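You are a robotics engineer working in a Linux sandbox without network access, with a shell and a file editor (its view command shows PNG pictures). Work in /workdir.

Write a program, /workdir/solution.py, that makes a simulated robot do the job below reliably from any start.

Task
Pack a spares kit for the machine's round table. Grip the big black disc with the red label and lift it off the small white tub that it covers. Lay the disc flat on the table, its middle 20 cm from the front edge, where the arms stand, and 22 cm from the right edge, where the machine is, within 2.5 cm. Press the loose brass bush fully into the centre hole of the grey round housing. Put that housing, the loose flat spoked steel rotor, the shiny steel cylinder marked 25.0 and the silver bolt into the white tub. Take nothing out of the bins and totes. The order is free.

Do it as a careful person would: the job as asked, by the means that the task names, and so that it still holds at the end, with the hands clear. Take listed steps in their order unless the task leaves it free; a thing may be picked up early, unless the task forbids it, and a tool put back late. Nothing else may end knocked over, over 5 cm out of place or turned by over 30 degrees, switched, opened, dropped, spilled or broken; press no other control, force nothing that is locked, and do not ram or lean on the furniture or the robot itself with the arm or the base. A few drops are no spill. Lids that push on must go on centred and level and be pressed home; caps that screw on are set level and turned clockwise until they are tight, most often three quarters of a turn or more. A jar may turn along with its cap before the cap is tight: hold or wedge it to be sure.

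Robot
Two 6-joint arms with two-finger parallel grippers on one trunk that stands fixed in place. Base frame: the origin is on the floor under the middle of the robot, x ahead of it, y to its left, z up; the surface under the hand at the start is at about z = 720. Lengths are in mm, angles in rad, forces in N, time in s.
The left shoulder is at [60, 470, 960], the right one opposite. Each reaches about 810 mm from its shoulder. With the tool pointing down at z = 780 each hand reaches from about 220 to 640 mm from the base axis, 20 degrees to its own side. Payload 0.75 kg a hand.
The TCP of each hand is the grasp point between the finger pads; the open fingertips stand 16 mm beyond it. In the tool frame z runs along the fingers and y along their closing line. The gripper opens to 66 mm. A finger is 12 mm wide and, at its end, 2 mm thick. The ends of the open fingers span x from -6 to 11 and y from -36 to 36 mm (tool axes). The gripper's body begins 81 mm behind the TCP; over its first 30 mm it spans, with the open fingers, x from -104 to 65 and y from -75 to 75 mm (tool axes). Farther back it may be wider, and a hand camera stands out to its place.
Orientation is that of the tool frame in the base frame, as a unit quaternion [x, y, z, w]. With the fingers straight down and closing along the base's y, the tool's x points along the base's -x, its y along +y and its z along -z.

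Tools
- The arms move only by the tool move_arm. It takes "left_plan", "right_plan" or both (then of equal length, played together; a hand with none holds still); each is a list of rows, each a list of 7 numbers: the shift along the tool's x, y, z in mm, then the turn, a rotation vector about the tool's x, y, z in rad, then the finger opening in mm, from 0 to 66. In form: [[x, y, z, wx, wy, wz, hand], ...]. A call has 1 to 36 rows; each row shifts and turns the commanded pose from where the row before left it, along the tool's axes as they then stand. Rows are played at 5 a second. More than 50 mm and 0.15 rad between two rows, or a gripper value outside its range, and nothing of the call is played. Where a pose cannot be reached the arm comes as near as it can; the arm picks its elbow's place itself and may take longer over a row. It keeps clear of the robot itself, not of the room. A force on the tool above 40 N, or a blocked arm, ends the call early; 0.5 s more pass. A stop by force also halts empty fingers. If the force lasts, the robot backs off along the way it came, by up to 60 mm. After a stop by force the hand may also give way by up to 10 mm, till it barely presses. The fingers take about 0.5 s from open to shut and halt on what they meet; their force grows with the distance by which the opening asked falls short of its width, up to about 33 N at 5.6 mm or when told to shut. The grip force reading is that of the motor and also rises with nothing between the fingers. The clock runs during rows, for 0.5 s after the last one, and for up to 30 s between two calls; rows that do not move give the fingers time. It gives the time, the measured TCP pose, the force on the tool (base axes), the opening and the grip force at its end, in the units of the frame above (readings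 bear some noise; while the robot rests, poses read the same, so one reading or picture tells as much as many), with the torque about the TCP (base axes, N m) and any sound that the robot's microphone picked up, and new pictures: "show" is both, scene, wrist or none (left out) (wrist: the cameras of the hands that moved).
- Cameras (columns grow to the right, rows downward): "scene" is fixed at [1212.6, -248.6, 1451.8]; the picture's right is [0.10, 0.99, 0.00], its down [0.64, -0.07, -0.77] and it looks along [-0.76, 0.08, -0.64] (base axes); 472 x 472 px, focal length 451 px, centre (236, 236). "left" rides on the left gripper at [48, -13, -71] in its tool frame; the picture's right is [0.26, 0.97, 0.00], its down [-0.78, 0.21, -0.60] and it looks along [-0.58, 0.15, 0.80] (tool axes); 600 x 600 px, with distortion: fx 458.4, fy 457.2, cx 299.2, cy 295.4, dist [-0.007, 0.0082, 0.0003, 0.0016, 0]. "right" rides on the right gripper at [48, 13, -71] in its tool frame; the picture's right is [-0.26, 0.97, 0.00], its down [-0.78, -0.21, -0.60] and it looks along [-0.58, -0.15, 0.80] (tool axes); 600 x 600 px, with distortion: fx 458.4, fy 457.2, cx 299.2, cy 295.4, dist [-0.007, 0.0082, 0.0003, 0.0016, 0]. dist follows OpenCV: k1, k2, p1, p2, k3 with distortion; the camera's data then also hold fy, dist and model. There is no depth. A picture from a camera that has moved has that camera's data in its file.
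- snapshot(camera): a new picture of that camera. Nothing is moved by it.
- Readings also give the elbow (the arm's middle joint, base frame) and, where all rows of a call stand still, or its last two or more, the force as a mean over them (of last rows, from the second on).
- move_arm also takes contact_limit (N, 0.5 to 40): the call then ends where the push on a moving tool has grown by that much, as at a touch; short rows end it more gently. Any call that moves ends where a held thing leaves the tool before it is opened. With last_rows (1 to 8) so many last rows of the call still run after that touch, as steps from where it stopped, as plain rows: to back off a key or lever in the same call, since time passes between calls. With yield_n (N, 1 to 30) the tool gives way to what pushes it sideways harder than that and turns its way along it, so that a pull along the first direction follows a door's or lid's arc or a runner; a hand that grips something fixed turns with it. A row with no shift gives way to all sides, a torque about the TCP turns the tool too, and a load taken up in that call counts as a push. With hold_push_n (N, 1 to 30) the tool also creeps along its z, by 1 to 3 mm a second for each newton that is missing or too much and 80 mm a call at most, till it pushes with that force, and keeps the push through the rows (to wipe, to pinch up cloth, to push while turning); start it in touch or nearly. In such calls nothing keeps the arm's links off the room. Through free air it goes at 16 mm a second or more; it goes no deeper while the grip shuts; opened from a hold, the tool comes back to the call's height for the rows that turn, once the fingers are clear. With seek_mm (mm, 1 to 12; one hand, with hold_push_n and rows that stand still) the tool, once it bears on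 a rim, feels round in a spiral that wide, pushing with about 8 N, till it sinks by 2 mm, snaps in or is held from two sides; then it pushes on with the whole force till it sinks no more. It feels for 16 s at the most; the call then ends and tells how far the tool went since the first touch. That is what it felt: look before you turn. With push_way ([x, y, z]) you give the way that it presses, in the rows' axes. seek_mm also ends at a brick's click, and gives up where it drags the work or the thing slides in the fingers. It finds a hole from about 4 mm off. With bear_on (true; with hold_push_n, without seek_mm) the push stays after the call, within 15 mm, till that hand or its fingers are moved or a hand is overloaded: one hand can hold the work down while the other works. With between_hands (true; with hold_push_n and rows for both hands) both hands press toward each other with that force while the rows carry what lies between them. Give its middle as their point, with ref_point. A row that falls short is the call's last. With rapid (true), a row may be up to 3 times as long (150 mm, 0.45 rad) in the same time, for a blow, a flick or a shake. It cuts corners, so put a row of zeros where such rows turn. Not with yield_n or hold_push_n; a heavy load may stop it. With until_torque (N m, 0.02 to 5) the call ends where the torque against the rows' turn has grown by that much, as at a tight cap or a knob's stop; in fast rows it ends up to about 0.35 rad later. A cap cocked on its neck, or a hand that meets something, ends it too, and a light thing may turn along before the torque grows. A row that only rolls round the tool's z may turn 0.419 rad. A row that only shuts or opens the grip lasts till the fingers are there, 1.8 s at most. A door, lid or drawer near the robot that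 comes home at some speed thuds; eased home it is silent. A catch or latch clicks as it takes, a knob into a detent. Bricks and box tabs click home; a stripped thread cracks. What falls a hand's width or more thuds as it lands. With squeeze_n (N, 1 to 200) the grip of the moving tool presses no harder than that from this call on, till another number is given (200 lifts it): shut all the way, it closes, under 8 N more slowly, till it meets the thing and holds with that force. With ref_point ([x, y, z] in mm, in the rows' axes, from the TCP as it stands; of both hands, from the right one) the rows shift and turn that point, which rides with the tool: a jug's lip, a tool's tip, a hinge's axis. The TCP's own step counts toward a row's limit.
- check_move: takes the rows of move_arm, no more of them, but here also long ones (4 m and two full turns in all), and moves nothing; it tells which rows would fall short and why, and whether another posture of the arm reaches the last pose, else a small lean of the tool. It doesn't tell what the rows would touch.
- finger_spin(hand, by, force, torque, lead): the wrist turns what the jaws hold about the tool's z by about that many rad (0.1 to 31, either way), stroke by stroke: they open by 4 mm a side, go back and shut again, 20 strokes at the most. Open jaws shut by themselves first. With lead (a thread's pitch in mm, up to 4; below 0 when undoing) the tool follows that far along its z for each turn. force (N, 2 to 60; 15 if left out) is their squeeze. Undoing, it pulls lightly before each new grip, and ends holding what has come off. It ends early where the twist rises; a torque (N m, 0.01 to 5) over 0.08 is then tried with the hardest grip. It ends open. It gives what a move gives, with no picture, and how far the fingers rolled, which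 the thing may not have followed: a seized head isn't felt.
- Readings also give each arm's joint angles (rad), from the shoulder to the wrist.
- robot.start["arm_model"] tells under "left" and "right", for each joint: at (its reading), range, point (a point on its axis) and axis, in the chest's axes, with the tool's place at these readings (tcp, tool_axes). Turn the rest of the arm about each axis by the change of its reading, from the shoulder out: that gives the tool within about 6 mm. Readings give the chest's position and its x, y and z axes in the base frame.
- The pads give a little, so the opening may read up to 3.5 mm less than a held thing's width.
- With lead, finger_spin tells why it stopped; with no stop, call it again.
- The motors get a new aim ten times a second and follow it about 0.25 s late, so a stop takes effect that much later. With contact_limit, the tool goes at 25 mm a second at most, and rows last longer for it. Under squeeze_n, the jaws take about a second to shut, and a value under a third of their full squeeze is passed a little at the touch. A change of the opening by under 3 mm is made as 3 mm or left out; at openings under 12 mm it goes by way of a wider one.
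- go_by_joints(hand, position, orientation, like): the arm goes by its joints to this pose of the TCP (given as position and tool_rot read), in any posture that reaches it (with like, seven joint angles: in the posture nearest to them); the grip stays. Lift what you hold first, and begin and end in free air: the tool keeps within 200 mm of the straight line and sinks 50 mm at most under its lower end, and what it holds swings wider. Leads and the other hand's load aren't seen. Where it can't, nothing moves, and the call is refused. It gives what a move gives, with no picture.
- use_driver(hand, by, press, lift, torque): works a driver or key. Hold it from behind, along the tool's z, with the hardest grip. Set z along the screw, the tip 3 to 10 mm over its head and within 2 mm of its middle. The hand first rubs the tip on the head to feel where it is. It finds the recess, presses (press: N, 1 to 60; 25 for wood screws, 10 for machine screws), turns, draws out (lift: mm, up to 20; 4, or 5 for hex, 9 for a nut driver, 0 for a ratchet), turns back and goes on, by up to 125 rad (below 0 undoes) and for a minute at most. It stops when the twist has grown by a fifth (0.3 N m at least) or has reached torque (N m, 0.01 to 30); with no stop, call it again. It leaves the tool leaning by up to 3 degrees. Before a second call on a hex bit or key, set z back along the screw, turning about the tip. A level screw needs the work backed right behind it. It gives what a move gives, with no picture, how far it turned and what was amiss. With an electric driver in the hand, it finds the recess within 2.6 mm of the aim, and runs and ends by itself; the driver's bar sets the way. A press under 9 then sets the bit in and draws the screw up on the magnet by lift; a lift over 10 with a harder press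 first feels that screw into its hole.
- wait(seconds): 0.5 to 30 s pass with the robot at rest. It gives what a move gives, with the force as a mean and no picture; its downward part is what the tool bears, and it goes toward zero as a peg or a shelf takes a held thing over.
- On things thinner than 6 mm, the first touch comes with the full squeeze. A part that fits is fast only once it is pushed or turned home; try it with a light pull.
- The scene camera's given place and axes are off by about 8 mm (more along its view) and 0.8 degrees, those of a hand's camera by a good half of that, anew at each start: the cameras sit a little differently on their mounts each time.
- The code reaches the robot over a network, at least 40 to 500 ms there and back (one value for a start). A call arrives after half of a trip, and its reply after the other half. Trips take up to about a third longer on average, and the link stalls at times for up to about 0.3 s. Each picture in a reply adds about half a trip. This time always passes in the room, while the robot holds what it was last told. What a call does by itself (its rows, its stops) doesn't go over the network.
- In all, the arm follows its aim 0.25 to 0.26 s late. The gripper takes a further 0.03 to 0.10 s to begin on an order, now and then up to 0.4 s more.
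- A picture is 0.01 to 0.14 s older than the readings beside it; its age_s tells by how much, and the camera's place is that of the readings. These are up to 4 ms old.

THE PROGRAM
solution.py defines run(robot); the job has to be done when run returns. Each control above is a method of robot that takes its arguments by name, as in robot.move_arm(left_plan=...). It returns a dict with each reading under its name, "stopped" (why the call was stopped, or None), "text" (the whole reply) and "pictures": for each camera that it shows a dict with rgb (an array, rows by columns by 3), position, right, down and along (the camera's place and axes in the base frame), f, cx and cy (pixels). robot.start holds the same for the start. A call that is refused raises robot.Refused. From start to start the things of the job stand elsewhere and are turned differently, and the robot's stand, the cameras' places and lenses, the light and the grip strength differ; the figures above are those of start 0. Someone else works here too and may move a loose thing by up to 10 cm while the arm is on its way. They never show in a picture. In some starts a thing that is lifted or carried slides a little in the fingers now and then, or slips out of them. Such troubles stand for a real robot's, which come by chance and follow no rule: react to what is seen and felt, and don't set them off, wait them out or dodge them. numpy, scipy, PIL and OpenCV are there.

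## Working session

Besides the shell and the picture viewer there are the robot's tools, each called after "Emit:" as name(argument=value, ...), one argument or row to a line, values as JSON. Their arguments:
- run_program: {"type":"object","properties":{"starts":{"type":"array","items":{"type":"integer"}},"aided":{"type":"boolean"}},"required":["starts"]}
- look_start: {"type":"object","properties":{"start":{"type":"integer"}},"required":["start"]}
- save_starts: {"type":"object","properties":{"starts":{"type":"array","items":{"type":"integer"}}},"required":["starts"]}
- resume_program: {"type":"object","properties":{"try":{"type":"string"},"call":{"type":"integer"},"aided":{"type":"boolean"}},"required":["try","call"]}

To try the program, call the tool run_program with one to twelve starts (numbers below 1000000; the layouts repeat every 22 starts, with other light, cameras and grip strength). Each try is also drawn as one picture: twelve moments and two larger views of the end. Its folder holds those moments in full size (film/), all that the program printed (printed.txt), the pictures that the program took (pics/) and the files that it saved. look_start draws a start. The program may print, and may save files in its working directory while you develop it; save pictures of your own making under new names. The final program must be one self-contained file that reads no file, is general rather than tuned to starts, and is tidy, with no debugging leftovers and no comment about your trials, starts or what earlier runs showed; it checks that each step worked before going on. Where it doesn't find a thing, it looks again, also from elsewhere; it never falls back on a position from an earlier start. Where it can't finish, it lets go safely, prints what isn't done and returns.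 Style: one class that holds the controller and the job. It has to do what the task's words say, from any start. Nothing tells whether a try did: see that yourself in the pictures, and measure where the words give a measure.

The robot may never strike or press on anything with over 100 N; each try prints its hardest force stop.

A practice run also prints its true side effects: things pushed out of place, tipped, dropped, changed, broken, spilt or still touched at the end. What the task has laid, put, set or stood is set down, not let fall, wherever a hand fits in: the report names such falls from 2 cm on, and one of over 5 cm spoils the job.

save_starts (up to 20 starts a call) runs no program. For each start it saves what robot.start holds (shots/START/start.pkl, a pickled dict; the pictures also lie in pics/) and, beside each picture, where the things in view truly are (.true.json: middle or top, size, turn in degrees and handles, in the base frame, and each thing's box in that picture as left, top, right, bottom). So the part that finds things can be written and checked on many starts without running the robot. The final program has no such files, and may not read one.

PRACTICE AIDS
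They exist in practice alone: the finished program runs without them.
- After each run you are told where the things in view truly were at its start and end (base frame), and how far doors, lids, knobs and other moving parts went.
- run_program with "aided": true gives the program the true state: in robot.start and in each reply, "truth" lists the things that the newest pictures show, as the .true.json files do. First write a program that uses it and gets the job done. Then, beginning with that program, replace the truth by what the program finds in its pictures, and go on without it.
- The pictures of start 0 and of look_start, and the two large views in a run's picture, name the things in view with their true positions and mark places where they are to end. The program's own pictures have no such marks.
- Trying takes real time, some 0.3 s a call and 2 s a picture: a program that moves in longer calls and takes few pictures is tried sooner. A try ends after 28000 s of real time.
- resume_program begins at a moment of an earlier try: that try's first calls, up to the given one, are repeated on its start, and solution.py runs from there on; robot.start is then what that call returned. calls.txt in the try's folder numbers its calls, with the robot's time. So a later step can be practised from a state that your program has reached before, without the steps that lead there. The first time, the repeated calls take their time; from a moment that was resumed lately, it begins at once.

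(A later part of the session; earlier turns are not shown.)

```bash
cd /workdir && cat src/h_job.py
```

```text
    # ------------------------------------------------------------ handling

    def holder(self, kind):
        return next((arm for arm in self.arms.values() if arm.held and arm.held.kind == kind), None)

    def close_in(self, grip, kind):
        """Brings the open fingers before a thing, aiming anew by sight. False if it has been moved."""
        arm, rot, planned = grip.arm, grip.rot, self.things[kind]

        def stays():
            thing = self.things[kind]
            return span(planned.base, thing.base) < 15 and (kind != "bolt" or abs(wrap(thing.yaw - planned.yaw)) < 0.2)

        def view_before(distance):
            self.travel(arm, grip_place(self.things[kind], rot) - distance * rot[:, 2], rot)
            return self.take_view(arm)

        self.set_opening(arm, GRIPS[kind].opening)
        if kind != "disc" and not self.spot(kind, view_before(75.0 if kind == "bolt" else 90.0), 130.0):
            self.find(kind)
        near = 70.0 if kind == "disc" else headroom(kind, rot)
        if stays() and kind != "bolt" and not self.confirm(kind, view_before(near)):
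            self.find(kind)
        self.set_opening(arm, GRIPS[kind].opening)
        return stays()

    def lower(self, arm, p, rot):
        """Goes slowly to a pose among things, and fails if something is in the way."""
        self.move(arm, (p, rot), step=12.0, free=False)
        if span(arm.p, p) > 2 or not -3 < arm.p[2] - p[2] < 1.5:
            self.move(arm, (p, rot), free=False)
        if span(arm.p, p) > 4 or abs(arm.p[2] - p[2]) > 6.5:
            raise Setback(f"something is in the way of the {arm.hand} hand")

    def shut_on(self, arm, thing, lean):
        self.set_opening(arm, 0.0)
        self.play(arm, [arm.command] * 2)
        offset = (thing.base - arm.p) @ arm.rot
        if thing.kind != "tub":
            offset[1] = 0.0
        arm.held = Record(kind=thing.kind, lean=lean, offset=offset, axis=heading(thing.yaw) @ arm.rot,
                          corners=(corners_of(thing) - arm.p) @ arm.rot, borne=False, lifted=False)
        self.check_hold(arm)

    def check_hold(self, arm):
        if not grips(arm):
            raise Setback(f"the {arm.held.kind} is not between the fingers")

    def forget_hold(self, arm):
        """Takes it that the held thing now stands below where it was in the hand."""
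        held, base, arm.held = arm.held, at_height(foot_of(arm), 0), None
        covers = held.kind == "disc" and ("tub" not in self.things or span(base, self.things["tub"].base) < 30)
        self.things[held.kind] = set_at(self.things[held.kind], base + covers * COVER_HEIGHT * UP,
                                        bearing(arm.rot @ held.axis))

    def take(self, kind, onward):
        """Picks a thing up with a grip that suits what comes next, and returns the arm."""
        if self.holder(kind):
            return self.holder(kind)
        self.empty_hands()
        for _ in range(5):
            grip = self.plan_grip(kind, onward)
            if grip is None:
                self.beyond_grip = kind
                raise Setback(f"no hand gets at the {kind}")
            self.log('grip', kind, grip.arm.hand, 'lean', np.degrees(grip.lean), 'yaw', np.degrees(tool_yaw(grip.rot)), 'cost', grip.cost, 'draw', grip.draw.path[-1] - grip.draw.path[0], grip.draw.blockers)
            if self.things[kind].level > TABLE:
                self.lane = np.array([[x, y, SHAPES[kind].radius + 6, 0] for x, y, _ in grip.draw.path])
            if grip.draw.blockers:
                self.stop_over(grip.draw.blockers[0])
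            elif self.close_in(grip, kind):
                break
        else:
            raise Setback(f"the {kind} doesn't keep its place")
        arm, rot, thing = grip.arm, grip.rot, self.things[kind]
        p = grip_place(thing, rot) - self.deeper.get(kind, 0.0) * UP
        before = p - headroom(kind, rot) * rot[:, 2]
        if np.linalg.norm(arm.p - before) > 25:
            self.travel(arm, before - 15 * rot[:, 2], rot)
        self.settle(arm, before, rot)
        self.lower(arm, p, rot)
        self.shut_on(arm, thing, grip.lean)
        self.lift(arm, grip.draw.path[-1] - grip.draw.path[0])
        return arm

    def lift(self, arm, shift):
        """Slides the gripped thing by shift, and lifts it there. The disc draws the tub along."""
        thing, p, rot = self.things[arm.held.kind], arm.p + shift, arm.rot
        if thing.level > TABLE:
            tub = self.things.get("tub", Record(kind="tub", yaw=0.0))
            self.tub_home = at_height(thing.base, 0) if self.tub_home is None else self.tub_home
            self.things["tub"] = set_at(tub, at_height(thing.base + shift, 0))
        if shift.any():
            self.move(arm, (p, rot), step=8.0, free=False)
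        arm.held.borne = True
        for _ in range(2):
            if not arm.held.lifted:
                self.move(arm, (p + 14 * UP, rot), step=10.0)
                arm.held.lifted = arm.p[2] > p[2] + 6
        self.check_hold(arm)
        if not arm.held.lifted:
            raise Setback(f"the {thing.kind} doesn't come up")

    def bring_down(self, arm, path, rot):
        """Takes the held thing's foot over to a path and down along it; returns how far above the end it stays."""
        places = np.array(path) - rot @ arm.held.offset
        self.travel(arm, places[0], rot)
        self.settle(arm, places[0], rot)
        self.check_hold(arm)
        self.move(arm, *[(p, rot) for p in places[1:-1]], (places[-1] - 2 * UP, rot), step=12.0, free=False)
        self.check_hold(arm)
        return arm.p[2] - places[-1][2]

    def put_down(self, arm, base, rot):
        """Sets the held thing down on the table, lets go and draws the fingers clear."""
        kind = arm.held.kind
        try:
            if self.bring_down(arm, [base + 20 * UP, base], rot) > overlap(kind) + 4:
                raise Setback(f"the {kind} has met something on its way down")
        except Setback:
            if kind != "disc" and grips(arm) and span(foot_of(arm), base) < 20:
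                self.clutter = np.vstack([self.clutter, [*base[:2], SHAPES[kind].radius, CLUTTER_HEIGHT]])
            raise
        self.let_go(arm, GRIPS[kind].opening, 45.0)

    def let_go(self, arm, opening, rise):
        self.forget_hold(arm)
        self.play(arm, [led_pose(arm, arm.q, 0)])
        self.set_opening(arm, opening)
        if arm.gap < opening - 2.5:  # fingers that are spread against two walls would take them along
            self.set_opening(arm, arm.gap - 3)
        self.move(arm, (arm.p + rise * UP, arm.rot), step=15.0, free=False)

    def stop_over(self, kind, takers=()):
        """Sets a thing down at a free place where one of these arms, or else either, reaches it easily."""
        takers = takers or self.arms.values()
        arm = self.take(kind, lambda arm, lean: self.plan_stopover(arm, lean, kind, takers))
        pose = self.plan_stopover(arm, arm.held.lean, kind, takers)
        if pose is None:
            raise Setback(f"there is no room for the {kind}")
        self.log('stopover', kind, pose.base)
        self.put_down(arm, pose.base, pose.rot)

    def empty_hands(self):
        for arm in self.arms.values():
            if arm.held:
                self.stop_over(arm.held.kind)

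    def move_tub(self, base, yaw):
        """Takes the tub by a wall to another place: it is lifted while it is empty, and slid after that."""
        tub = self.things["tub"]
        poses = self.plan_pinch(tub, set_at(tub, base, yaw))
        if poses is None:
            raise Setback("no hand gets at the tub")
        here, there = poses
        arm = here.arm
        self.log('pinch', arm.hand, np.degrees(here.lean), np.degrees(tool_yaw(here.rot)), tub.base, '->', base)
        self.set_opening(arm, GRIPS["tub"].opening)
        self.travel(arm, here.p + 45 * UP, here.rot)
        if not self.confirm("tub", self.take_view(arm)):
            self.find("tub")
            raise Setback("the tub has been moved")
        p = here.p + self.things["tub"].base - tub.base
        self.settle(arm, p + 25 * UP, here.rot)
        self.lower(arm, p, here.rot)
        self.shut_on(arm, self.things["tub"], here.lean)
        if self.packed:
            self.move(arm, (there.p, there.rot), step=8.0, free=False)
            self.let_go(arm, GRIPS["tub"].opening, 45.0)
        else:
            arm.held.borne = arm.held.lifted = True
            self.put_down(arm, base, there.rot)
        self.find("tub")

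    def shift_tub(self):
        """Moves the tub to a free place nearby where it can be filled."""
        tub = self.things["tub"]
        places, costs = self.free_places("tub", 88)
        costs += np.linalg.norm(places - tub.base, axis=1) / 30
        costs += np.min([strain(arm, places + 215 * UP) for arm in self.arms.values()], 0)
        for base in places[np.argsort(costs)[:30]]:
            if self.packers(set_at(tub, base)) and self.plan_pinch(tub, set_at(tub, base)):
                self.move_tub(base, tub.yaw)
                return

    def make_room(self, kind):
        """Moves the nearest neighbour away from a thing that the fingers don't get round."""
        self.find(kind)
        thing = self.things[kind]
        if any(self.stance(arm, thing, lean, GRIPS[kind].opening) for arm in self.arms.values() for lean in LEANS[:5]):
            return
        gaps = {other: beside(thing.base[None], columns_of(t)).min() for other, t in self.things.items()
                if other != kind and (self.uncovered or other not in ("disc", "tub"))}
        nearest = min(gaps, key=gaps.get, default=None)
        self.log('make room', kind, gaps)
        if nearest and gaps[nearest] < 75:
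            self.lane = np.array([[*thing.base[:2], 55, 0]])
            if nearest == "tub":
                self.shift_tub()
            else:
                self.stop_over(nearest)
            self.lane = self.lane[:0]

    # ------------------------------------------------------------ the job

    def lay_disc(self):
        """Lifts the disc off the tub and lays it at its place."""
        there = set_at(self.things["disc"], self.goal)

        def onward(arm, lean):
            return self.stance(arm, there, lean, GRIPS["disc"].opening)

        def laid():
            return self.things["disc"].level == TABLE and span(self.things["disc"].base, self.goal) < 12

        if not self.holder("disc"):
            for kind in [kind for kind in self.things if kind not in ("disc", "tub")]:
                room = beside(self.goal[None], columns_of(self.things[kind])).min() - SHAPES["disc"].radius
                if self.holder(kind) or room < 10:
                    self.stop_over(kind)
        if self.holder("disc") or not laid():
            arm = self.take("disc", onward)
            self.put_down(arm, self.goal, (onward(arm, arm.held.lean) or arm).rot)
        self.lane = self.lane[:0]
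        self.find("disc")
        if not laid():
            raise Setback("the disc lies off its place")
        self.find("tub")
        self.uncovered = True

    def see_bush(self, arm):
        """Sees where the held bush and the housing truly are, and whether the one sticks in the other."""
        view = self.take_view(arm)
        self.check_hold(arm)
        bush = trace(view, "bush", foot_of(arm), 0.0, 9.0)
        self.log_seen("bush", bush, view)
        if bush:
            arm.held.offset = (bush.base - arm.p) @ arm.rot
        foot = foot_of(arm)
        view.load = [(corners_of(set_at(self.things["bush"], foot)) - arm.p) @ arm.rot]
        self.place_view(view)
        if foot[2] > TABLE + SEAT + 12:
            hanging = trace(view, "housing", foot - (SEAT + 3) * UP, 0.0, 5.0)
            standing = trace(view, "housing", self.things["housing"].base, 0.0, 14.0)
            if hanging and foot[2] - hanging.base[2] < SEAT + 8 and not (standing and standing.fit > hanging.fit):
                self.log('HANGING', foot - hanging.base)
                self.things["housing"] = set_at(self.things["housing"], at_height(foot, 0))
                return True
        if not self.confirm("housing", view):
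            self.move(arm, (arm.p + 25 * UP, arm.rot), step=15.0, free=False)
            self.find("housing")
            raise Setback("the housing has been moved")
        foot, housing = foot_of(arm), self.things["housing"].base
        self.log('rel', foot - housing)
        return foot[2] - housing[2] < SEAT + 3.3 and span(foot, housing) < 1.5

    def move_bush(self, arm, rot, height, step):
        """Takes the bush's foot so high over the hole, aiming off by as much as a push draws the hand aside."""
        foot = self.things["housing"].base + arm.held.aim + (SHAPES["housing"].top + height) * UP
        self.move(arm, (foot - rot @ arm.held.offset, rot), step=step, free=height > 5)

    def touch_bush(self, arm, rot):
        """Sets the bush lightly on the housing; whether it stands on the hole. If not, the aim is corrected.

        That it stands there tells how far it is from the camera, better than its size does.
        """
        self.move_bush(arm, rot, 0.0, 3.0)
        height = max(self.press(arm, 4.0), 0) - 0.5
        if self.see_bush(arm):
            return True
        foot, hole = foot_of(arm), self.things["housing"].base + SHAPES["housing"].top * UP
        if span(foot, hole) < 0.8:
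            return True
        sight = foot + SHAPES["bush"].top * UP - camera_pose(arm, arm.q)[0]
        foot += sight * np.clip(hole[2] + height - foot[2], -2.5, 2.5) / sight[2]
        arm.held.offset = (foot - arm.p) @ arm.rot
        self.log('miss', (foot - hole) @ turn(bearing(hole - arm.shoulder) * UP), 'aim', arm.held.aim)
        miss = (foot - hole) * [1, 1, 0] - 0.3 * heading(bearing(hole - arm.shoulder))
        if np.linalg.norm(miss) > 1.3:
            arm.held.aim = np.clip(arm.held.aim - 0.4 * miss, -3, 3)
        return np.linalg.norm(miss) <= 1.3

    def push_bush(self, arm, rot):
        """Whether the bush comes to stick in the hole: it is seen to have sunk, or it lifts the housing."""
        forces = list(ENTRY_PUSHES)
        for _ in range(12):
            if self.touch_bush(arm, rot):
                self.press(arm, forces.pop(0))
                if self.see_bush(arm):
                    return True
            self.move_bush(arm, rot, 13.0, 12.0)
            if self.see_bush(arm):
                self.move_bush(arm, rot, -2.0, 3.0)
                self.press(arm, 10.0)
                return True
            if not forces:
                break
        return False

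    def enter_bush(self):
        """Takes the bush and pushes it into the hole as far as the fingers let it."""
        for kind in ("bush", "housing"):
            if kind not in self.things:
                self.find(kind)
        for _ in range(2):
            if not self.holder("bush") and not self.plan_grip("bush", self.plan_insertion):
                takers = [arm for arm in self.arms.values()
                          if self.stance(arm, self.things["bush"], LEANS[2], GRIPS["bush"].opening)]
                self.stop_over("housing" if takers else "bush", takers)
        arm = self.take("bush", self.plan_insertion)
        pose = self.plan_insertion(arm, arm.held.lean)
        if pose:
            arm.held.aim = 0.9 * heading(bearing(pose.p - arm.shoulder))
            self.travel(arm, pose.p + 45 * UP, pose.rot)
            self.see_bush(arm)
            self.move_bush(arm, pose.rot, 14.0, 12.0)
            self.see_bush(arm)
        if not (pose and self.push_bush(arm, pose.rot)):
            self.stop_over("bush")
            raise Setback("the bush doesn't enter the hole")
        self.let_go(arm, GRIPS["bush"].width + 2.5, 16.0)
        del self.things["bush"]
        self.things["bushed housing"] = Record(**{**vars(self.things.pop("housing")), "kind": "bushed housing"})
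        self.presser = pose

    def press_bush(self):
        """Presses the bush home with the fingertips, until it is heard to snap in and its flange is seen down."""
        kind = "bushed housing"
        if self.presser is None:
            self.enter_bush()
        else:
            self.empty_hands()
            self.find(kind)
            if not self.plan_pressing():
                self.stop_over(kind)
            self.presser = self.plan_pressing() or self.presser
            if not self.close_in(self.presser, kind):
                raise Setback("the housing has been moved")
        arm, rot = self.presser.arm, self.presser.rot
        for force in PRESSES:
            p = self.things[kind].base + (SEAT + SHAPES["bush"].top + 1) * UP - rot @ (TIP + [3, 0, 0])
            self.set_opening(arm, 12.0)
            self.move(arm, (p + 10 * UP, rot), (p, rot), step=5.0, free=False)
            self.press(arm, force)
            self.log('top press', arm.p - p)
            if arm.gap > 15:
                self.set_opening(arm, GRIPS["bush"].width + 2.5)
            self.move(arm, (p + 25 * UP, rot), step=15.0, free=False)
            self.set_opening(arm, OPEN)
            view = self.take_view(arm)
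            if not self.confirm(kind, view):
                raise Setback("the housing has been moved")
            proud = flange_gap(view, self.things[kind].base)
            self.log('proud', proud, self.snapped, self.robot.truth.get('bush', {}).get('foot_top_z'))
            if proud is not None and (proud < 1.6 if self.snapped else proud < 0.6 and force == PRESSES[-1]):
                return
        raise Setback("the bush is not seen to be home")

    def ready_tub(self):
        """Draws the tub nearer if no arm reaches all over its floor."""
        if not self.packers(self.things["tub"]):
            self.shift_tub()
        if not self.packers(self.things["tub"]):
            raise Setback("the tub is out of reach")

    def pack(self, kind):
        """Puts a thing into the tub."""
        def onward(arm, lean):
            return self.plan_packing(arm, lean, kind, self.things["tub"])

        if kind in self.packed:
            return
        holder = self.holder(kind)
        if holder and not onward(holder, holder.held.lean):
            self.stop_over(kind, self.packers(self.things["tub"]))
        if not self.holder(kind):
            self.empty_hands()
            self.ready_tub()
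            if kind not in self.things:
                self.find(kind)
            for _ in range(2):
                if not self.plan_grip(kind, onward):
                    self.stop_over(kind, self.packers(self.things["tub"]))
        arm = self.take(kind, onward)
        pose = onward(arm, arm.held.lean)
        if pose:
            base = at_height(self.things["tub"].base - 28 * heading(tool_yaw(pose.rot)), 75)
            rot = tool_down(tool_yaw(pose.rot), pose.lean)
            self.travel(arm, base - rot @ arm.held.offset, rot)
            if not self.confirm("tub", self.take_view(arm)):
                self.find("tub")
            pose = onward(arm, arm.held.lean)
        if pose is None:
            raise Setback("the tub has been moved out of reach")
        short = self.bring_down(arm, pose.path, pose.rot)
        self.log('short', short)
        if pose.path[-1][2] + short + SHAPES[kind].top > TABLE + SHAPES["tub"].top + 5:
            raise Setback(f"the {kind} has met something on its way into the tub")
        self.let_go(arm, GRIPS[kind].width + (7 if kind == "bolt" else 5), TABLE + 95 - pose.path[-1][2] - short)
        if not self.lies_in_tub(kind, let_go_there=True):
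            raise Setback(f"the {kind} has come down beside the tub")
        self.bolt_side = pose.side

    def lies_in_tub(self, kind, let_go_there=False):
        """Whether a look into the tub shows a thing; one let go in there may be hidden, if it isn't beside it."""
        view, tub = self.find("tub"), self.things["tub"]
        middle = at_height(tub.base, LAYOUT[kind][-1][2])
        if kind == "bolt":
            seen = find_bolt(view, middle, 45.0, lambda points: within(tub, points) > 9, 0.6)
        else:
            seen = detect(view, kind, middle, 40.0)
        self.log('in tub', kind, seen and (seen.base - tub.base) @ turn(tub.yaw * UP), seen and seen.fit)
        if seen is None and let_go_there:
            self.spot(kind, view, 200.0)
        if seen or let_go_there and within(tub, self.things[kind].base) > 0:
            self.packed[kind] = self.things.pop(kind)
        return kind in self.packed

    def return_tub(self):
        """Slides the tub back to where it stood."""
        for _ in range(3):
            tub = self.things["tub"]
            if span(tub.base, self.tub_home) < 25:
                return
            self.move_tub(self.tub_home, tub.yaw)
        raise Setback("the tub is not back at its place")

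    def recover(self):
        """After a setback: draws the hands up, looks for what has been lost, and makes room where it lacked."""
        for arm in self.arms.values():
            if arm.parked:
                continue
            lost = arm.held.kind if arm.held and not (arm.held.lifted and grips(arm)) else None
            if lost:
                arm.strength *= 0.95 if grips(arm) and lost != "tub" else 1.0
                if lost in self.deeper and not arm.held.lifted:
                    self.deeper[lost] = min(self.deeper[lost] + 2.5, 5.0)
                self.forget_hold(arm)
                self.play(arm, [led_pose(arm, arm.q, 0)])
            if arm.held is None and arm.opening == 0:
                self.set_opening(arm, min(arm.gap + 12, OPEN))
            height = max(arm.p[2], min(arm.p[2] + 50, TABLE + 100))
            cramped = arm.cramped
            with suppress(Setback):
                self.move(arm, (np.r_[arm.p[:2], height], arm.rot), step=15.0, free=False)
            if cramped or arm.cramped:
                self.go_to_joints(arm, np.r_[arm.q[0], EASY_POSTURE])
                arm.cramped = False
            over_tub = lost in LAYOUT and self.uncovered and within(self.things["tub"], self.things[lost].base) > -30
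            if lost and not (over_tub and self.lies_in_tub(lost)):
                self.find(lost)
        kind, self.beyond_grip = self.beyond_grip, None
        if kind in self.things:
            self.make_room(kind)

    def attempt(self, step, *arguments):
        """Whether a step of the job gets done within a few tries."""
        for _ in range(ATTEMPTS):
            try:
                if self.upset:
                    self.recover()
                step(*arguments)
                self.upset = False
                return True
            except (Setback, self.robot.Refused) as setback:
                print(f"Setback: {setback}")
                self.log('SETBACK', setback)
                self.upset = True
        return False

    def withdraw(self):
        """Sets down whatever is still held, at a free place or else just where it is, and takes both hands away."""
        with suppress(Setback):
            self.empty_hands()
        for arm in self.arms.values():
            if arm.held:
                with suppress(Setback):
                    self.move(arm, (arm.p - (foot_of(arm)[2] - TABLE) * UP, arm.rot), step=8.0, free=False)
                self.let_go(arm, GRIPS[arm.held.kind].opening, 70.0)
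        for arm in self.arms.values():
            self.set_opening(arm, OPEN)
            self.park(arm)

    def work(self):
        """Does the job step by step, and prints what is left undone."""
        surveyed = self.attempt(self.survey)
        laid = surveyed and self.attempt(self.lay_disc)
        pressed = surveyed and self.attempt(self.press_bush)
        *lower, topmost = LAYOUT
        for kind in lower * 2 + [topmost]:
            if self.uncovered and kind not in self.packed and (self.presser or kind != "bushed housing"):
                self.attempt(self.pack, kind)
        done = {"laying the disc": laid, "pressing the bush home": pressed,
                **{f"packing the {kind}": kind in self.packed for kind in LAYOUT}}
        if self.uncovered:
            done["putting the tub back"] = self.attempt(self.return_tub)
            done["laying the disc"] = self.attempt(self.lay_disc)
        done["clearing the hands"] = self.attempt(self.withdraw)
        undone = [name for name in done if not done[name]]
        print("Not done: " + ", ".join(undone) if undone else "The kit is packed.")


def run(robot):
    KitPacker(robot).work()
```

```bash
cd /workdir && cat src/g_planning.py
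```

```text
    # ------------------------------------------------------------ planning

    def obstacles(self, *but):
        """All that is in the way, but for these things and what is in a hand."""
        but += tuple(arm.held.kind for arm in self.arms.values() if arm.held)
        return np.vstack([self.fixtures] + [columns_of(t) for kind, t in self.things.items() if kind not in but])

    def easiest(self, options, gap, columns, margin=1.5):
        """The best of these poses by reach and by room round the hand, or None if none will do."""
        hand, best = hand_points(gap), None
        for option in options:
            option.cost += strain(option.arm, option.p - 200 * option.rot[:, 2])
        for option in sorted(options, key=lambda o: o.cost):
            if option.cost >= (best.cost if best else np.inf):
                break
            points = hand @ option.rot.T + option.p
            room = clearance(points, columns)
            near = self.clutter[beside(option.p[None], self.clutter)[0] < 70]
            option.cost += (max(14 - min(room, max(clearance(points, near), 0)), 0) / 5) ** 2
            if room > margin and (best is None or option.cost < best.cost) and self.reaches(option):
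                best = option
        return best

    def reaches(self, option):
        arm, yaw = option.arm, tool_yaw(option.rot)
        ahead = bearing(option.p - arm.shoulder)
        guess = np.array([ahead, 0.5, 1.3, 0.0, 1.3, ahead - yaw])
        q = true_joints(arm, option.p, option.rot, guess)
        return abs(yaw) < 2.9 and q is not None and q[4] > 0.38 and abs(q[3]) < 1.9

    def stance(self, arm, thing, lean, gap, columns=None, rots=None):
        """The best pose in which an arm has a thing between its fingers, leaning by so much."""
        ahead = bearing(thing.base - arm.shoulder)
        if rots is None and thing.kind == "bolt":
            rots = [tool_down(thing.yaw + flip, lean, roll)
                    for flip, roll in product((0, np.pi), (0, -0.12, 0.12, -0.24, 0.24))]
        elif rots is None:
            rots = [tool_down(ahead + aside, lean) for aside in TURNS]
        options = [Record(arm=arm, p=grip_place(thing, rot), rot=rot, lean=lean,
                          cost=(wrap(tool_yaw(rot) - ahead) / 1.5) ** 2 + (rot[2, 1] / 0.15) ** 2) for rot in rots]
        return self.easiest(options, gap, self.obstacles(thing.kind) if columns is None else columns)

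    def plan_grip(self, kind, onward):
        """The best grip on a thing from which onward(arm, lean) has a pose as well, or None."""
        best = None
        for arm in self.arms.values():
            for lean in LEANS:
                grip = self.stance(arm, self.things[kind], lean, GRIPS[kind].opening)
                if grip and (best is None or grip.cost + (lean / 0.26) ** 2 < best.cost):
                    grip.draw = self.plan_draw(grip, kind)
                    after = grip.draw and onward(arm, lean)
                    if after:
                        grip.cost += (lean / 0.26) ** 2 + grip.draw.cost + after.cost
                        best = grip if best is None or grip.cost < best.cost else best
        return best

    def plan_draw(self, grip, kind):
        """The best way to slide a gripped thing toward the arm until it is light enough to lift, or None."""
        thing, best = self.things[kind], None
        covers, inward = thing.level > TABLE, bearing(grip.arm.shoulder - thing.base)
        others = {other: columns_of(t) for other, t in self.things.items()
                  if other != kind and not (covers and other == "tub")}

        def touches(path, columns):
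            room = beside(path, columns).min(1)
            return room.min() < min(SHAPES[kind].radius + 6, room[0] - 2)

        for aside in np.arange(-6, 7) * 0.15:
            shifts = np.arange(0, 180, 10.0)[:, None] * heading(inward + aside)
            heavy = sum(burden(grip.arm, kind, grip.p + shift, grip.rot) > 1 for shift in shifts)
            path = thing.base + shifts[:heavy + 1]
            blockers = [other for other, columns in others.items() if touches(path, columns)]
            draw = Record(path=path, blockers=blockers, cost=heavy / 4 + 3 * len(blockers) + aside ** 2 * bool(heavy))
            if heavy == 0:
                return draw
            if (heavy < len(shifts) and not touches(path, np.vstack([self.fixtures, self.clutter]))
                    and (span(path[-1], self.goal) > 170 if covers else not blockers)
                    and (best is None or draw.cost < best.cost)):
                best = draw
        return best

    def free_places(self, kind, room):
        """Places on the table with so much room round them, and how crowded each is."""
        places = np.stack([*np.mgrid[270:720:15.0, -420:420:15.0].reshape(2, -1), np.full(30 * 56, TABLE)], -1)
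        taken = np.vstack([self.obstacles(kind), self.clutter, self.lane, [*self.goal[:2], SHAPES["disc"].radius, 0]])
        spare = np.minimum(beside(places, taken).min(1), self.inside(places)) - room
        return places[spare > 0], (np.maximum(30 - spare[spare > 0], 0) / 20) ** 2

    def plan_stopover(self, arm, lean, kind, takers):
        """The best pose to set a thing down where one of the takers reaches it: upright, or else leaning."""
        thing = self.things[kind]
        places, crowding = self.free_places(kind, SHAPES[kind].radius + 10)

        def strains(arm, lean):
            ahead = (places - arm.shoulder) * [1, 1, 0]
            ahead /= np.linalg.norm(ahead, axis=1, keepdims=True)
            return strain(arm, places + 30 * UP + 200 * (np.cos(lean) * UP - np.sin(lean) * ahead))

        own = crowding + strains(arm, lean) + np.linalg.norm(places - thing.base, axis=1) / 150
        for leans, extra in ((LEANS[:3], 0), (LEANS[4:7], 20)):
            costs = own + extra + np.min([strains(taker, leans[1]) for taker in takers], 0)
            for k in np.argsort(costs)[:10]:
                there = set_at(thing, places[k])
                pose = np.isfinite(costs[k]) and self.stance(arm, there, lean, GRIPS[kind].opening)
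                if pose and burden(arm, kind, pose.p, pose.rot) < 1 and any(
                        self.stance(taker, there, slant, GRIPS[kind].opening) for taker in takers for slant in leans):
                    pose.cost, pose.base = pose.cost + costs[k], places[k]
                    return pose
        return None

    def plan_packing(self, arm, lean, kind, tub):
        """The best pose to set a thing at its place in a tub that stands so."""
        if abs(lean) > (2 * TUB_LEAN if kind == "bolt" else TUB_LEAN):
            return None
        side = self.bolt_side or np.sign(wrap(bearing(tub.base - arm.shoulder) - tub.yaw))
        path = tub.base + np.array(LAYOUT[kind]) * [1, side, 1] @ turn(tub.yaw * UP).T
        lean, roll = np.clip(lean, -TUB_LEAN, TUB_LEAN), BOLT_ROLL * side * (kind == "bolt")
        pose = self.stance(arm, Record(kind=kind, base=path[-1], yaw=tub.yaw), lean, GRIPS[kind].width + 6,
                           self.obstacles("tub", kind),
                           [tool_down(tub.yaw, lean, roll), tool_down(tub.yaw + np.pi, lean, -roll)])
        if pose is None or burden(arm, kind, pose.p, pose.rot) > 1.02:
            return None
        pose.path, pose.side = path, side
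        return pose

    def plan_insertion(self, arm, lean):
        """The best pose in which the bush is seated in the housing."""
        if not 0 <= lean <= PRESS_LEAN:
            return None
        seated = set_at(self.things["bush"], self.things["housing"].base + SEAT * UP)
        return self.stance(arm, seated, lean, GRIPS["bush"].opening, self.obstacles("bush", "housing"))

    def plan_pressing(self):
        """The best pose from which the fingertips bear on the bush in the housing."""
        poses = [self.stance(arm, self.things["bushed housing"], lean, OPEN)
                 for arm, lean in product(self.arms.values(), LEANS[:3])]
        return min(filter(None, poses), key=lambda pose: pose.cost + (pose.lean / 0.26) ** 2, default=None)

    def packers(self, tub):
        """The arms that can fill a tub that stands so."""
        return [arm for arm in self.arms.values()
                if all(self.plan_packing(arm, LEANS[2], kind, tub) for kind in LAYOUT if kind not in self.packed)]

    def plan_pinch(self, tub, there):
        """The best poses in which a hand pinches one wall of the tub, where it is and at another place."""
        best, columns = None, self.obstacles("tub")
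        for arm, quarter, side, lean in product(self.arms.values(), np.arange(4) * np.pi / 2, (-1, 1), LEANS[:7]):
            poses = [self.stance(arm, set_at(t, t.base + TUB_WALL * heading(t.yaw + quarter + side * np.pi / 2)), lean,
                                 GRIPS["tub"].opening, columns, [tool_down(t.yaw + quarter, lean)])
                     for t in (tub, there)]
            if all(poses):
                poses[0].cost += poses[1].cost + (lean / 0.4) ** 2
                if best is None or poses[0].cost < best[0].cost:
                    best = poses
        return best
```

```bash
cd /workdir && cat src/e_control.py
```

```text
# ---------------------------------------------------------------- the robot and the job

# By how much a joint's command has to lead it to move it backward and forward: a fixed part and
# a part per mm of the level lever from the joint to the tool. It also gives way per N mm of load.
LEADS = np.outer([-1, 1], [2.3, 0, 0, 2.7, 3.8, 2.5]) * 1e-3
LEVER_LEADS = np.array([[0, -85, -45, 0, 0, 0], [0, -8, 0, 0, 0, 0]]) * 1e-6
GIVE = np.array([0, 3.8, 3.0, 35.0, 35.0, 0]) * 1e-6
# Spread of an arm's errors: its joints' zeros, the place of its foot and the tilt of its camera.
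ERROR_SPREAD = np.array([0.06] * 6 + [10.0] * 3 + [0.007] * 3)
JOINT_NOISE = 0.002
STRAY = 18.0  # a thing that is seen farther than this from its place has been moved
STRENGTH = 13300.0  # the moment in N mm that a shoulder lifts
EASY_POSTURE = [0.2, 1.45, 0.0, 1.5, 0.0]  # of the joints after the first: the hand is high and points down

# Places of a camera from which the table is surveyed, with the hand's yaw and lean in degrees.
SURVEY = {
    "right": [((320, -430, 1120), 0, -25), ((280, -220, 1120), 10, -20), ((300, -120, 1060), 50, -10),
              ((480, -300, 1040), 110, -10), ((500, -370, 930), 155, 25)],
    "left": [((280, 80, 1100), -30, -15), ((300, 120, 1020), 10, 0), ((420, 300, 1060), -90, -10),
             ((290, 300, 1120), -10, -20)],
}
FRONT_VIEWS = [((500, -370, 930), 155, 25), ((520, -420, 920), 165, 20), ((470, -300, 900), 150, 25)]
RIGHT_VIEWS = [((320, -430, 1120), 0, -25), ((420, -380, 1040), -70, -10), ((380, -450, 1060), -30, -20)]

# How things are gripped: the height of the fingertips over the foot, the width there, the
# opening to come with, and the weight in N.
GRIPS = {
    "disc": Record(low=47.0, width=24.0, opening=46.0, weight=4.5),
    "bush": Record(low=8.0, width=21.0, opening=38.0, weight=0.0),
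    "housing": Record(low=11.0, width=48.0, opening=OPEN, weight=0.8),
    "bushed housing": Record(low=11.0, width=48.0, opening=OPEN, weight=0.8),
    "cylinder": Record(low=12.0, width=48.0, opening=OPEN, weight=3.0),
    "rotor": Record(low=2.5, width=54.0, opening=OPEN, weight=0.6),
    "bolt": Record(low=2.0, width=10.0, opening=28.0, weight=0.4),
    "tub": Record(low=46.0, width=4.0, opening=22.0, weight=0.0),
}
PAD = TIP - [0, 0, 4]
LEANS = np.radians([0, 5, 10, 15, 20, 26, 32, 38, -8, -16])
TURNS = np.radians(np.arange(-105, 106, 15))

# The tub's contents in the order of packing. Each comes down by way of these places in the tub:
# along, across and the height of its foot. Sliding down opposite walls, two just fit side by side.
LAYOUT = {
    "bolt": [(12, 35, 73), (14, 37, 3.5)],
    "cylinder": [(-19, 2, 73), (-28, 3, 30), (-30, 3, 3.5)],
    "bushed housing": [(19, -3, 73), (31, -4, 34), (28.5, -4, 3.5)],
    "rotor": [(-19, 0, 73), (-20, 0, 28.5)],
}
TUB_LEAN, PRESS_LEAN, BOLT_ROLL = np.radians([10.5, 10.5, 15])
TUB_WALL = 55.0
ENTRY_PUSHES, PRESSES = (16.0, 21.0, 24.0), (27.0, 31.0, 33.0, 35.0)
ATTEMPTS = 7
COVER_HEIGHT, FROM_FRONT, FROM_RIGHT = 25.0, 200.0, 220.0


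def led_pose(arm, q, way, push=0.0):
    """The command that brings the joints to q; way is -1 to 1 as each moves backward or forward.

    It bears what the hand holds, and pushes down with so many N more.
    """
    levers = forward(arm, q)[2][2]
    load = GRIPS[arm.held.kind].weight if arm.held and arm.held.borne else 0.0
    back, forth = arm.leads + LEVER_LEADS * np.abs(levers) + (load - push) * GIVE * levers
    return forward(arm, q + (back + forth) / 2 + way * np.maximum(forth - back, 0) / 2)[:2]


def grip_place(thing, rot):
    """Where the TCP is when it grips a thing with these axes."""
    lean = np.arccos(-rot[2, 2])
    pad = thing.base + (GRIPS[thing.kind].low + 4 * np.cos(lean) + 5 * np.sin(lean)) * UP
    if thing.kind == "bolt":
        pad = pad - 6 * heading(thing.yaw)
    return pad - rot @ PAD


def overlap(kind):
    """How far the fingertips reach below the highest point of a gripped thing."""
    return (56.0 if kind == "disc" else 30.0 if "housing" in kind else SHAPES[kind].top) - GRIPS[kind].low


def headroom(kind, rot):
    """From how far back along the fingers a thing is approached, so that they begin clear of its top."""
    return max(overlap(kind) + 8, 20) / -rot[2, 2]


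def foot_of(arm):
    """Where the middle of the held thing's foot is."""
    return arm.p + arm.rot @ arm.held.offset


def grips(arm):
    """Whether the fingers stand as far apart as the held thing is wide."""
    return abs(arm.gap + 1 - GRIPS[arm.held.kind].width) < min(5, GRIPS[arm.held.kind].width * 0.6)


def within(tub, points):
    """How far points lie inside the walls of a tub."""
    return TUB_WALL - np.abs((points - tub.base) @ turn(tub.yaw * UP))[..., :2].max(-1)


def set_at(thing, base, yaw=None):
    """A thing as it would be at another place."""
    return Record(**{**vars(thing), "base": base, "level": base[2], "mark": None,
                     "yaw": thing.yaw if yaw is None else yaw})


class Setback(Exception):
    """A step didn't work as planned."""


class KitPacker:
    """The controller of both arms, and the job."""

    def __init__(self, robot):
        self.robot = robot
        self.arms = {hand: self.make_arm(hand) for hand in HANDS}
        self.things, self.packed, self.shots = {}, {}, []
        self.fixtures, self.clutter, self.lane = np.array([PLATFORM]), np.zeros((0, 4)), np.zeros((0, 4))
        self.front = self.right = self.goal = self.tub_home = self.bolt_side = None
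        self.uncovered = self.upset = self.snapped = False
        self.presser = self.beyond_grip = None
        self.deeper = {"bolt": 0.0, "rotor": 0.0}  # low things are gripped lower down after a miss
        self.take_readings(robot.start)

    def make_arm(self, hand):
        start = self.robot.start
        model, picture = start["arm_model"][hand], start["pictures"][hand]
        chest, axes = np.array(start["chest position"]), np.array(model["axis"])[JOINTS]
        p, rot = read_pose(start, hand)
        camera_rot = nearest_rotation([picture["right"], picture["down"], picture["along"]])
        points = np.array(model["point"])[JOINTS] + chest
        return Record(hand=hand, axes=axes / np.linalg.norm(axes, axis=1, keepdims=True), points=points,
                      shoulder=points[1], q_model=np.array(model["at"])[JOINTS], p_model=chest + model["tcp"],
                      rot_model=nearest_rotation(model["tool_axes"]), limits=np.array(model["range"])[JOINTS].T,
                      camera_p=(picture["position"] - p) @ rot, camera_rot=rot.T @ camera_rot,
                      errors=np.zeros(12), leads=LEADS.copy(), strength=STRENGTH, command=(p, rot),
                      opening=OPEN, held=None, parked=False, cramped=False)

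    # ------------------------------------------------------------ moving

    def take_readings(self, reply):
        self.reply = reply
        self.snapped |= "snap" in str(reply.get("heard"))
        for hand, arm in self.arms.items():
            q = np.array(reply[hand + "_joint angles"])[JOINTS]
            exact = inverse(arm, *read_pose(reply, hand), q)
            arm.q = q if exact is None else exact
            arm.gap = reply[hand + "_finger_gap"]
            arm.p, arm.rot, _ = true_pose(arm, arm.q)

    def play(self, arm, commands):
        """Plays the rows that take the commanded pose through these poses."""
        rows = []
        for p, rot in commands:
            p_from, rot_from = arm.command
            swing = turn_vector(rot_from.T @ rot)
            count = int(max(np.linalg.norm(p - p_from) / 48, np.linalg.norm(swing) / 0.145)) + 1
            for k in range(count):
                shift = (p - p_from) @ rot_from @ turn(swing * k / count)
                rows.append([*(np.r_[shift, swing] / count).tolist(), float(arm.opening)])
            arm.command = p, rot
        for first in range(0, len(rows), 36):
            self.take_readings(self.robot.move_arm(**{arm.hand + "_plan": rows[first:first + 36]}))
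            reason, arm.cramped = self.reply["stopped"], "out of reach" in self.reply["text"]
            if reason or arm.cramped:
                arm.command = read_pose(self.reply, arm.hand)
                self.go_to_joints(arm, arm.q)
                raise Setback(f"the {arm.hand} arm was {reason or 'short of its pose'}")

    def go_to_joints(self, arm, q):
        """Gives the commanded pose outright, which also makes it known."""
        p, rot = led_pose(arm, q, 0)
        self.take_readings(self.robot.go_by_joints(
            hand=arm.hand, position=p.tolist(), orientation=Rotation.from_matrix(rot).as_quat().tolist(),
            like=np.insert(q, 2, 0.0).tolist()))
        arm.command = read_pose(self.reply, arm.hand) if self.reply["stopped"] else (p, rot)

    def move(self, arm, *goals, step=35.0, free=True):
        """Takes the true tool along straight lines through these poses.

        Each joint's command leads it by as much as its friction takes, and slackens at the end.
        In free air, what a joint then still lacks is added to its lead.
        """
        start, q, way, commands = (arm.p, arm.rot), arm.q, np.zeros(6), []
        for goal in goals:
            swing = max(np.linalg.norm(turn_vector(start[1].T @ goal[1])), abs(tool_yaw(goal[1]) - tool_yaw(start[1])))
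            count = int(1.5 * max(np.linalg.norm(goal[0] - start[0]) / step, swing / 0.13)) + 2
            for share in np.sin(np.arange(1, count + 1) / count * np.pi / 2) ** 2:
                q_next = true_joints(arm, *between(*start, *goal, share), q)
                if q_next is None:
                    arm.cramped = True
                    raise Setback(f"the {arm.hand} arm can't reach that far")
                way = np.clip(way + (q_next - q) / 0.0005, -1, 1)
                for q in np.linspace(q, q_next, int(np.abs(q_next - q).max() / 0.17) + 2)[1:]:
                    commands.append(led_pose(arm, q, way))
            start = goal
        arm.parked = False
        self.play(arm, commands + commands[-1:] * 2 + [led_pose(arm, q, 0)] * 2)
        self.log_move(arm, goals[-1], q, way)
        if free:
            arm.leads += np.array([way < -0.9, way > 0.9]) * np.clip(0.5 * (q - arm.q), -0.01, 0.01)
            arm.leads = np.clip(arm.leads, LEADS - 0.014, LEADS + 0.014)

    def settle(self, arm, p, rot):
        """Corrects a pose in free air until it is reached."""
        for _ in range(3):
            if np.linalg.norm(arm.p - p) > 2.5 or np.linalg.norm(turn_vector(arm.rot.T @ rot)) > 0.03:
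                self.move(arm, (p, rot))

    def press(self, arm, force):
        """Pushes straight down by loading just the joints that bear the push, and slackens again.

        Returns by how much the tool comes up in that.
        """
        way = -np.sign(forward(arm, arm.q)[2][2]) * [0, 1, 1, 0, 0, 0]
        with suppress(Setback):
            self.play(arm, [led_pose(arm, arm.q, way, force * min(k / 6, 1)) for k in range(12)])
        self.log('  press', force, arm.p, self.reply[arm.hand + '_contact_force'])
        lowest = arm.p[2]
        self.play(arm, [led_pose(arm, arm.q, 0)] * 2)
        return arm.p[2] - lowest

    def travel(self, arm, p, rot):
        """Goes to a pose in free air, no higher than it takes to pass over what lies between."""
        for other in self.arms.values():
            if other is not arm:
                self.park(other)
        self.pass_over(arm, p, rot)

    def pass_over(self, arm, p, rot):
        points, margin, stair = hand_points(arm.opening), 25.0, FAR
        if arm.held:
            points, stair = np.vstack([hand_points(arm.gap), arm.held.corners]), 20.0
            margin = 10.0 + 1.5 * GRIPS[arm.held.kind].weight
        columns = np.vstack([self.obstacles(), self.clutter, [0, 0, FAR, 0]])
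        poses = [between(arm.p, arm.rot, p, rot, share) for share in np.linspace(0, 1, int(span(p, arm.p) / 15) + 8)]
        needs = []
        for place, axes in poses:
            offsets = points @ axes.T
            heights = TABLE + margin + columns[:, 3] - offsets[:, 2:]
            needs.append(heights[beside(place + offsets, columns) < margin].max())
        needs = np.maximum(np.maximum(needs[:-1], needs[1:]), min(p[2], arm.p[2]))
        needs = np.minimum(np.maximum.accumulate(needs), np.maximum.accumulate(needs[::-1])[::-1])
        levels = np.r_[arm.p[2], needs.max() - (needs.max() - needs) // stair * stair, p[2]]
        corners = []
        for k, (place, axes) in enumerate(poses):
            before, after = levels[k:k + 2]
            heights = [after] * int(after > before + 1) if k == 0 else [before] * int(before > after + 1) \
                if k == len(poses) - 1 else [before, after] * int(before != after)
            corners += [(np.r_[place[:2], height], axes) for height in heights]
        self.move(arm, *corners, (p, rot), step=22.0 if arm.held else 35.0)

    def park(self, arm):
        if not arm.parked:
            side = np.sign(arm.shoulder[1])
            self.pass_over(arm, np.array([300, 420 * side, 1000]), tool_down(-0.2 * side))
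            arm.parked = True

    def set_opening(self, arm, opening):
        if opening != arm.opening and arm.held is None:
            arm.opening = opening
            self.play(arm, [arm.command] * 3)
```

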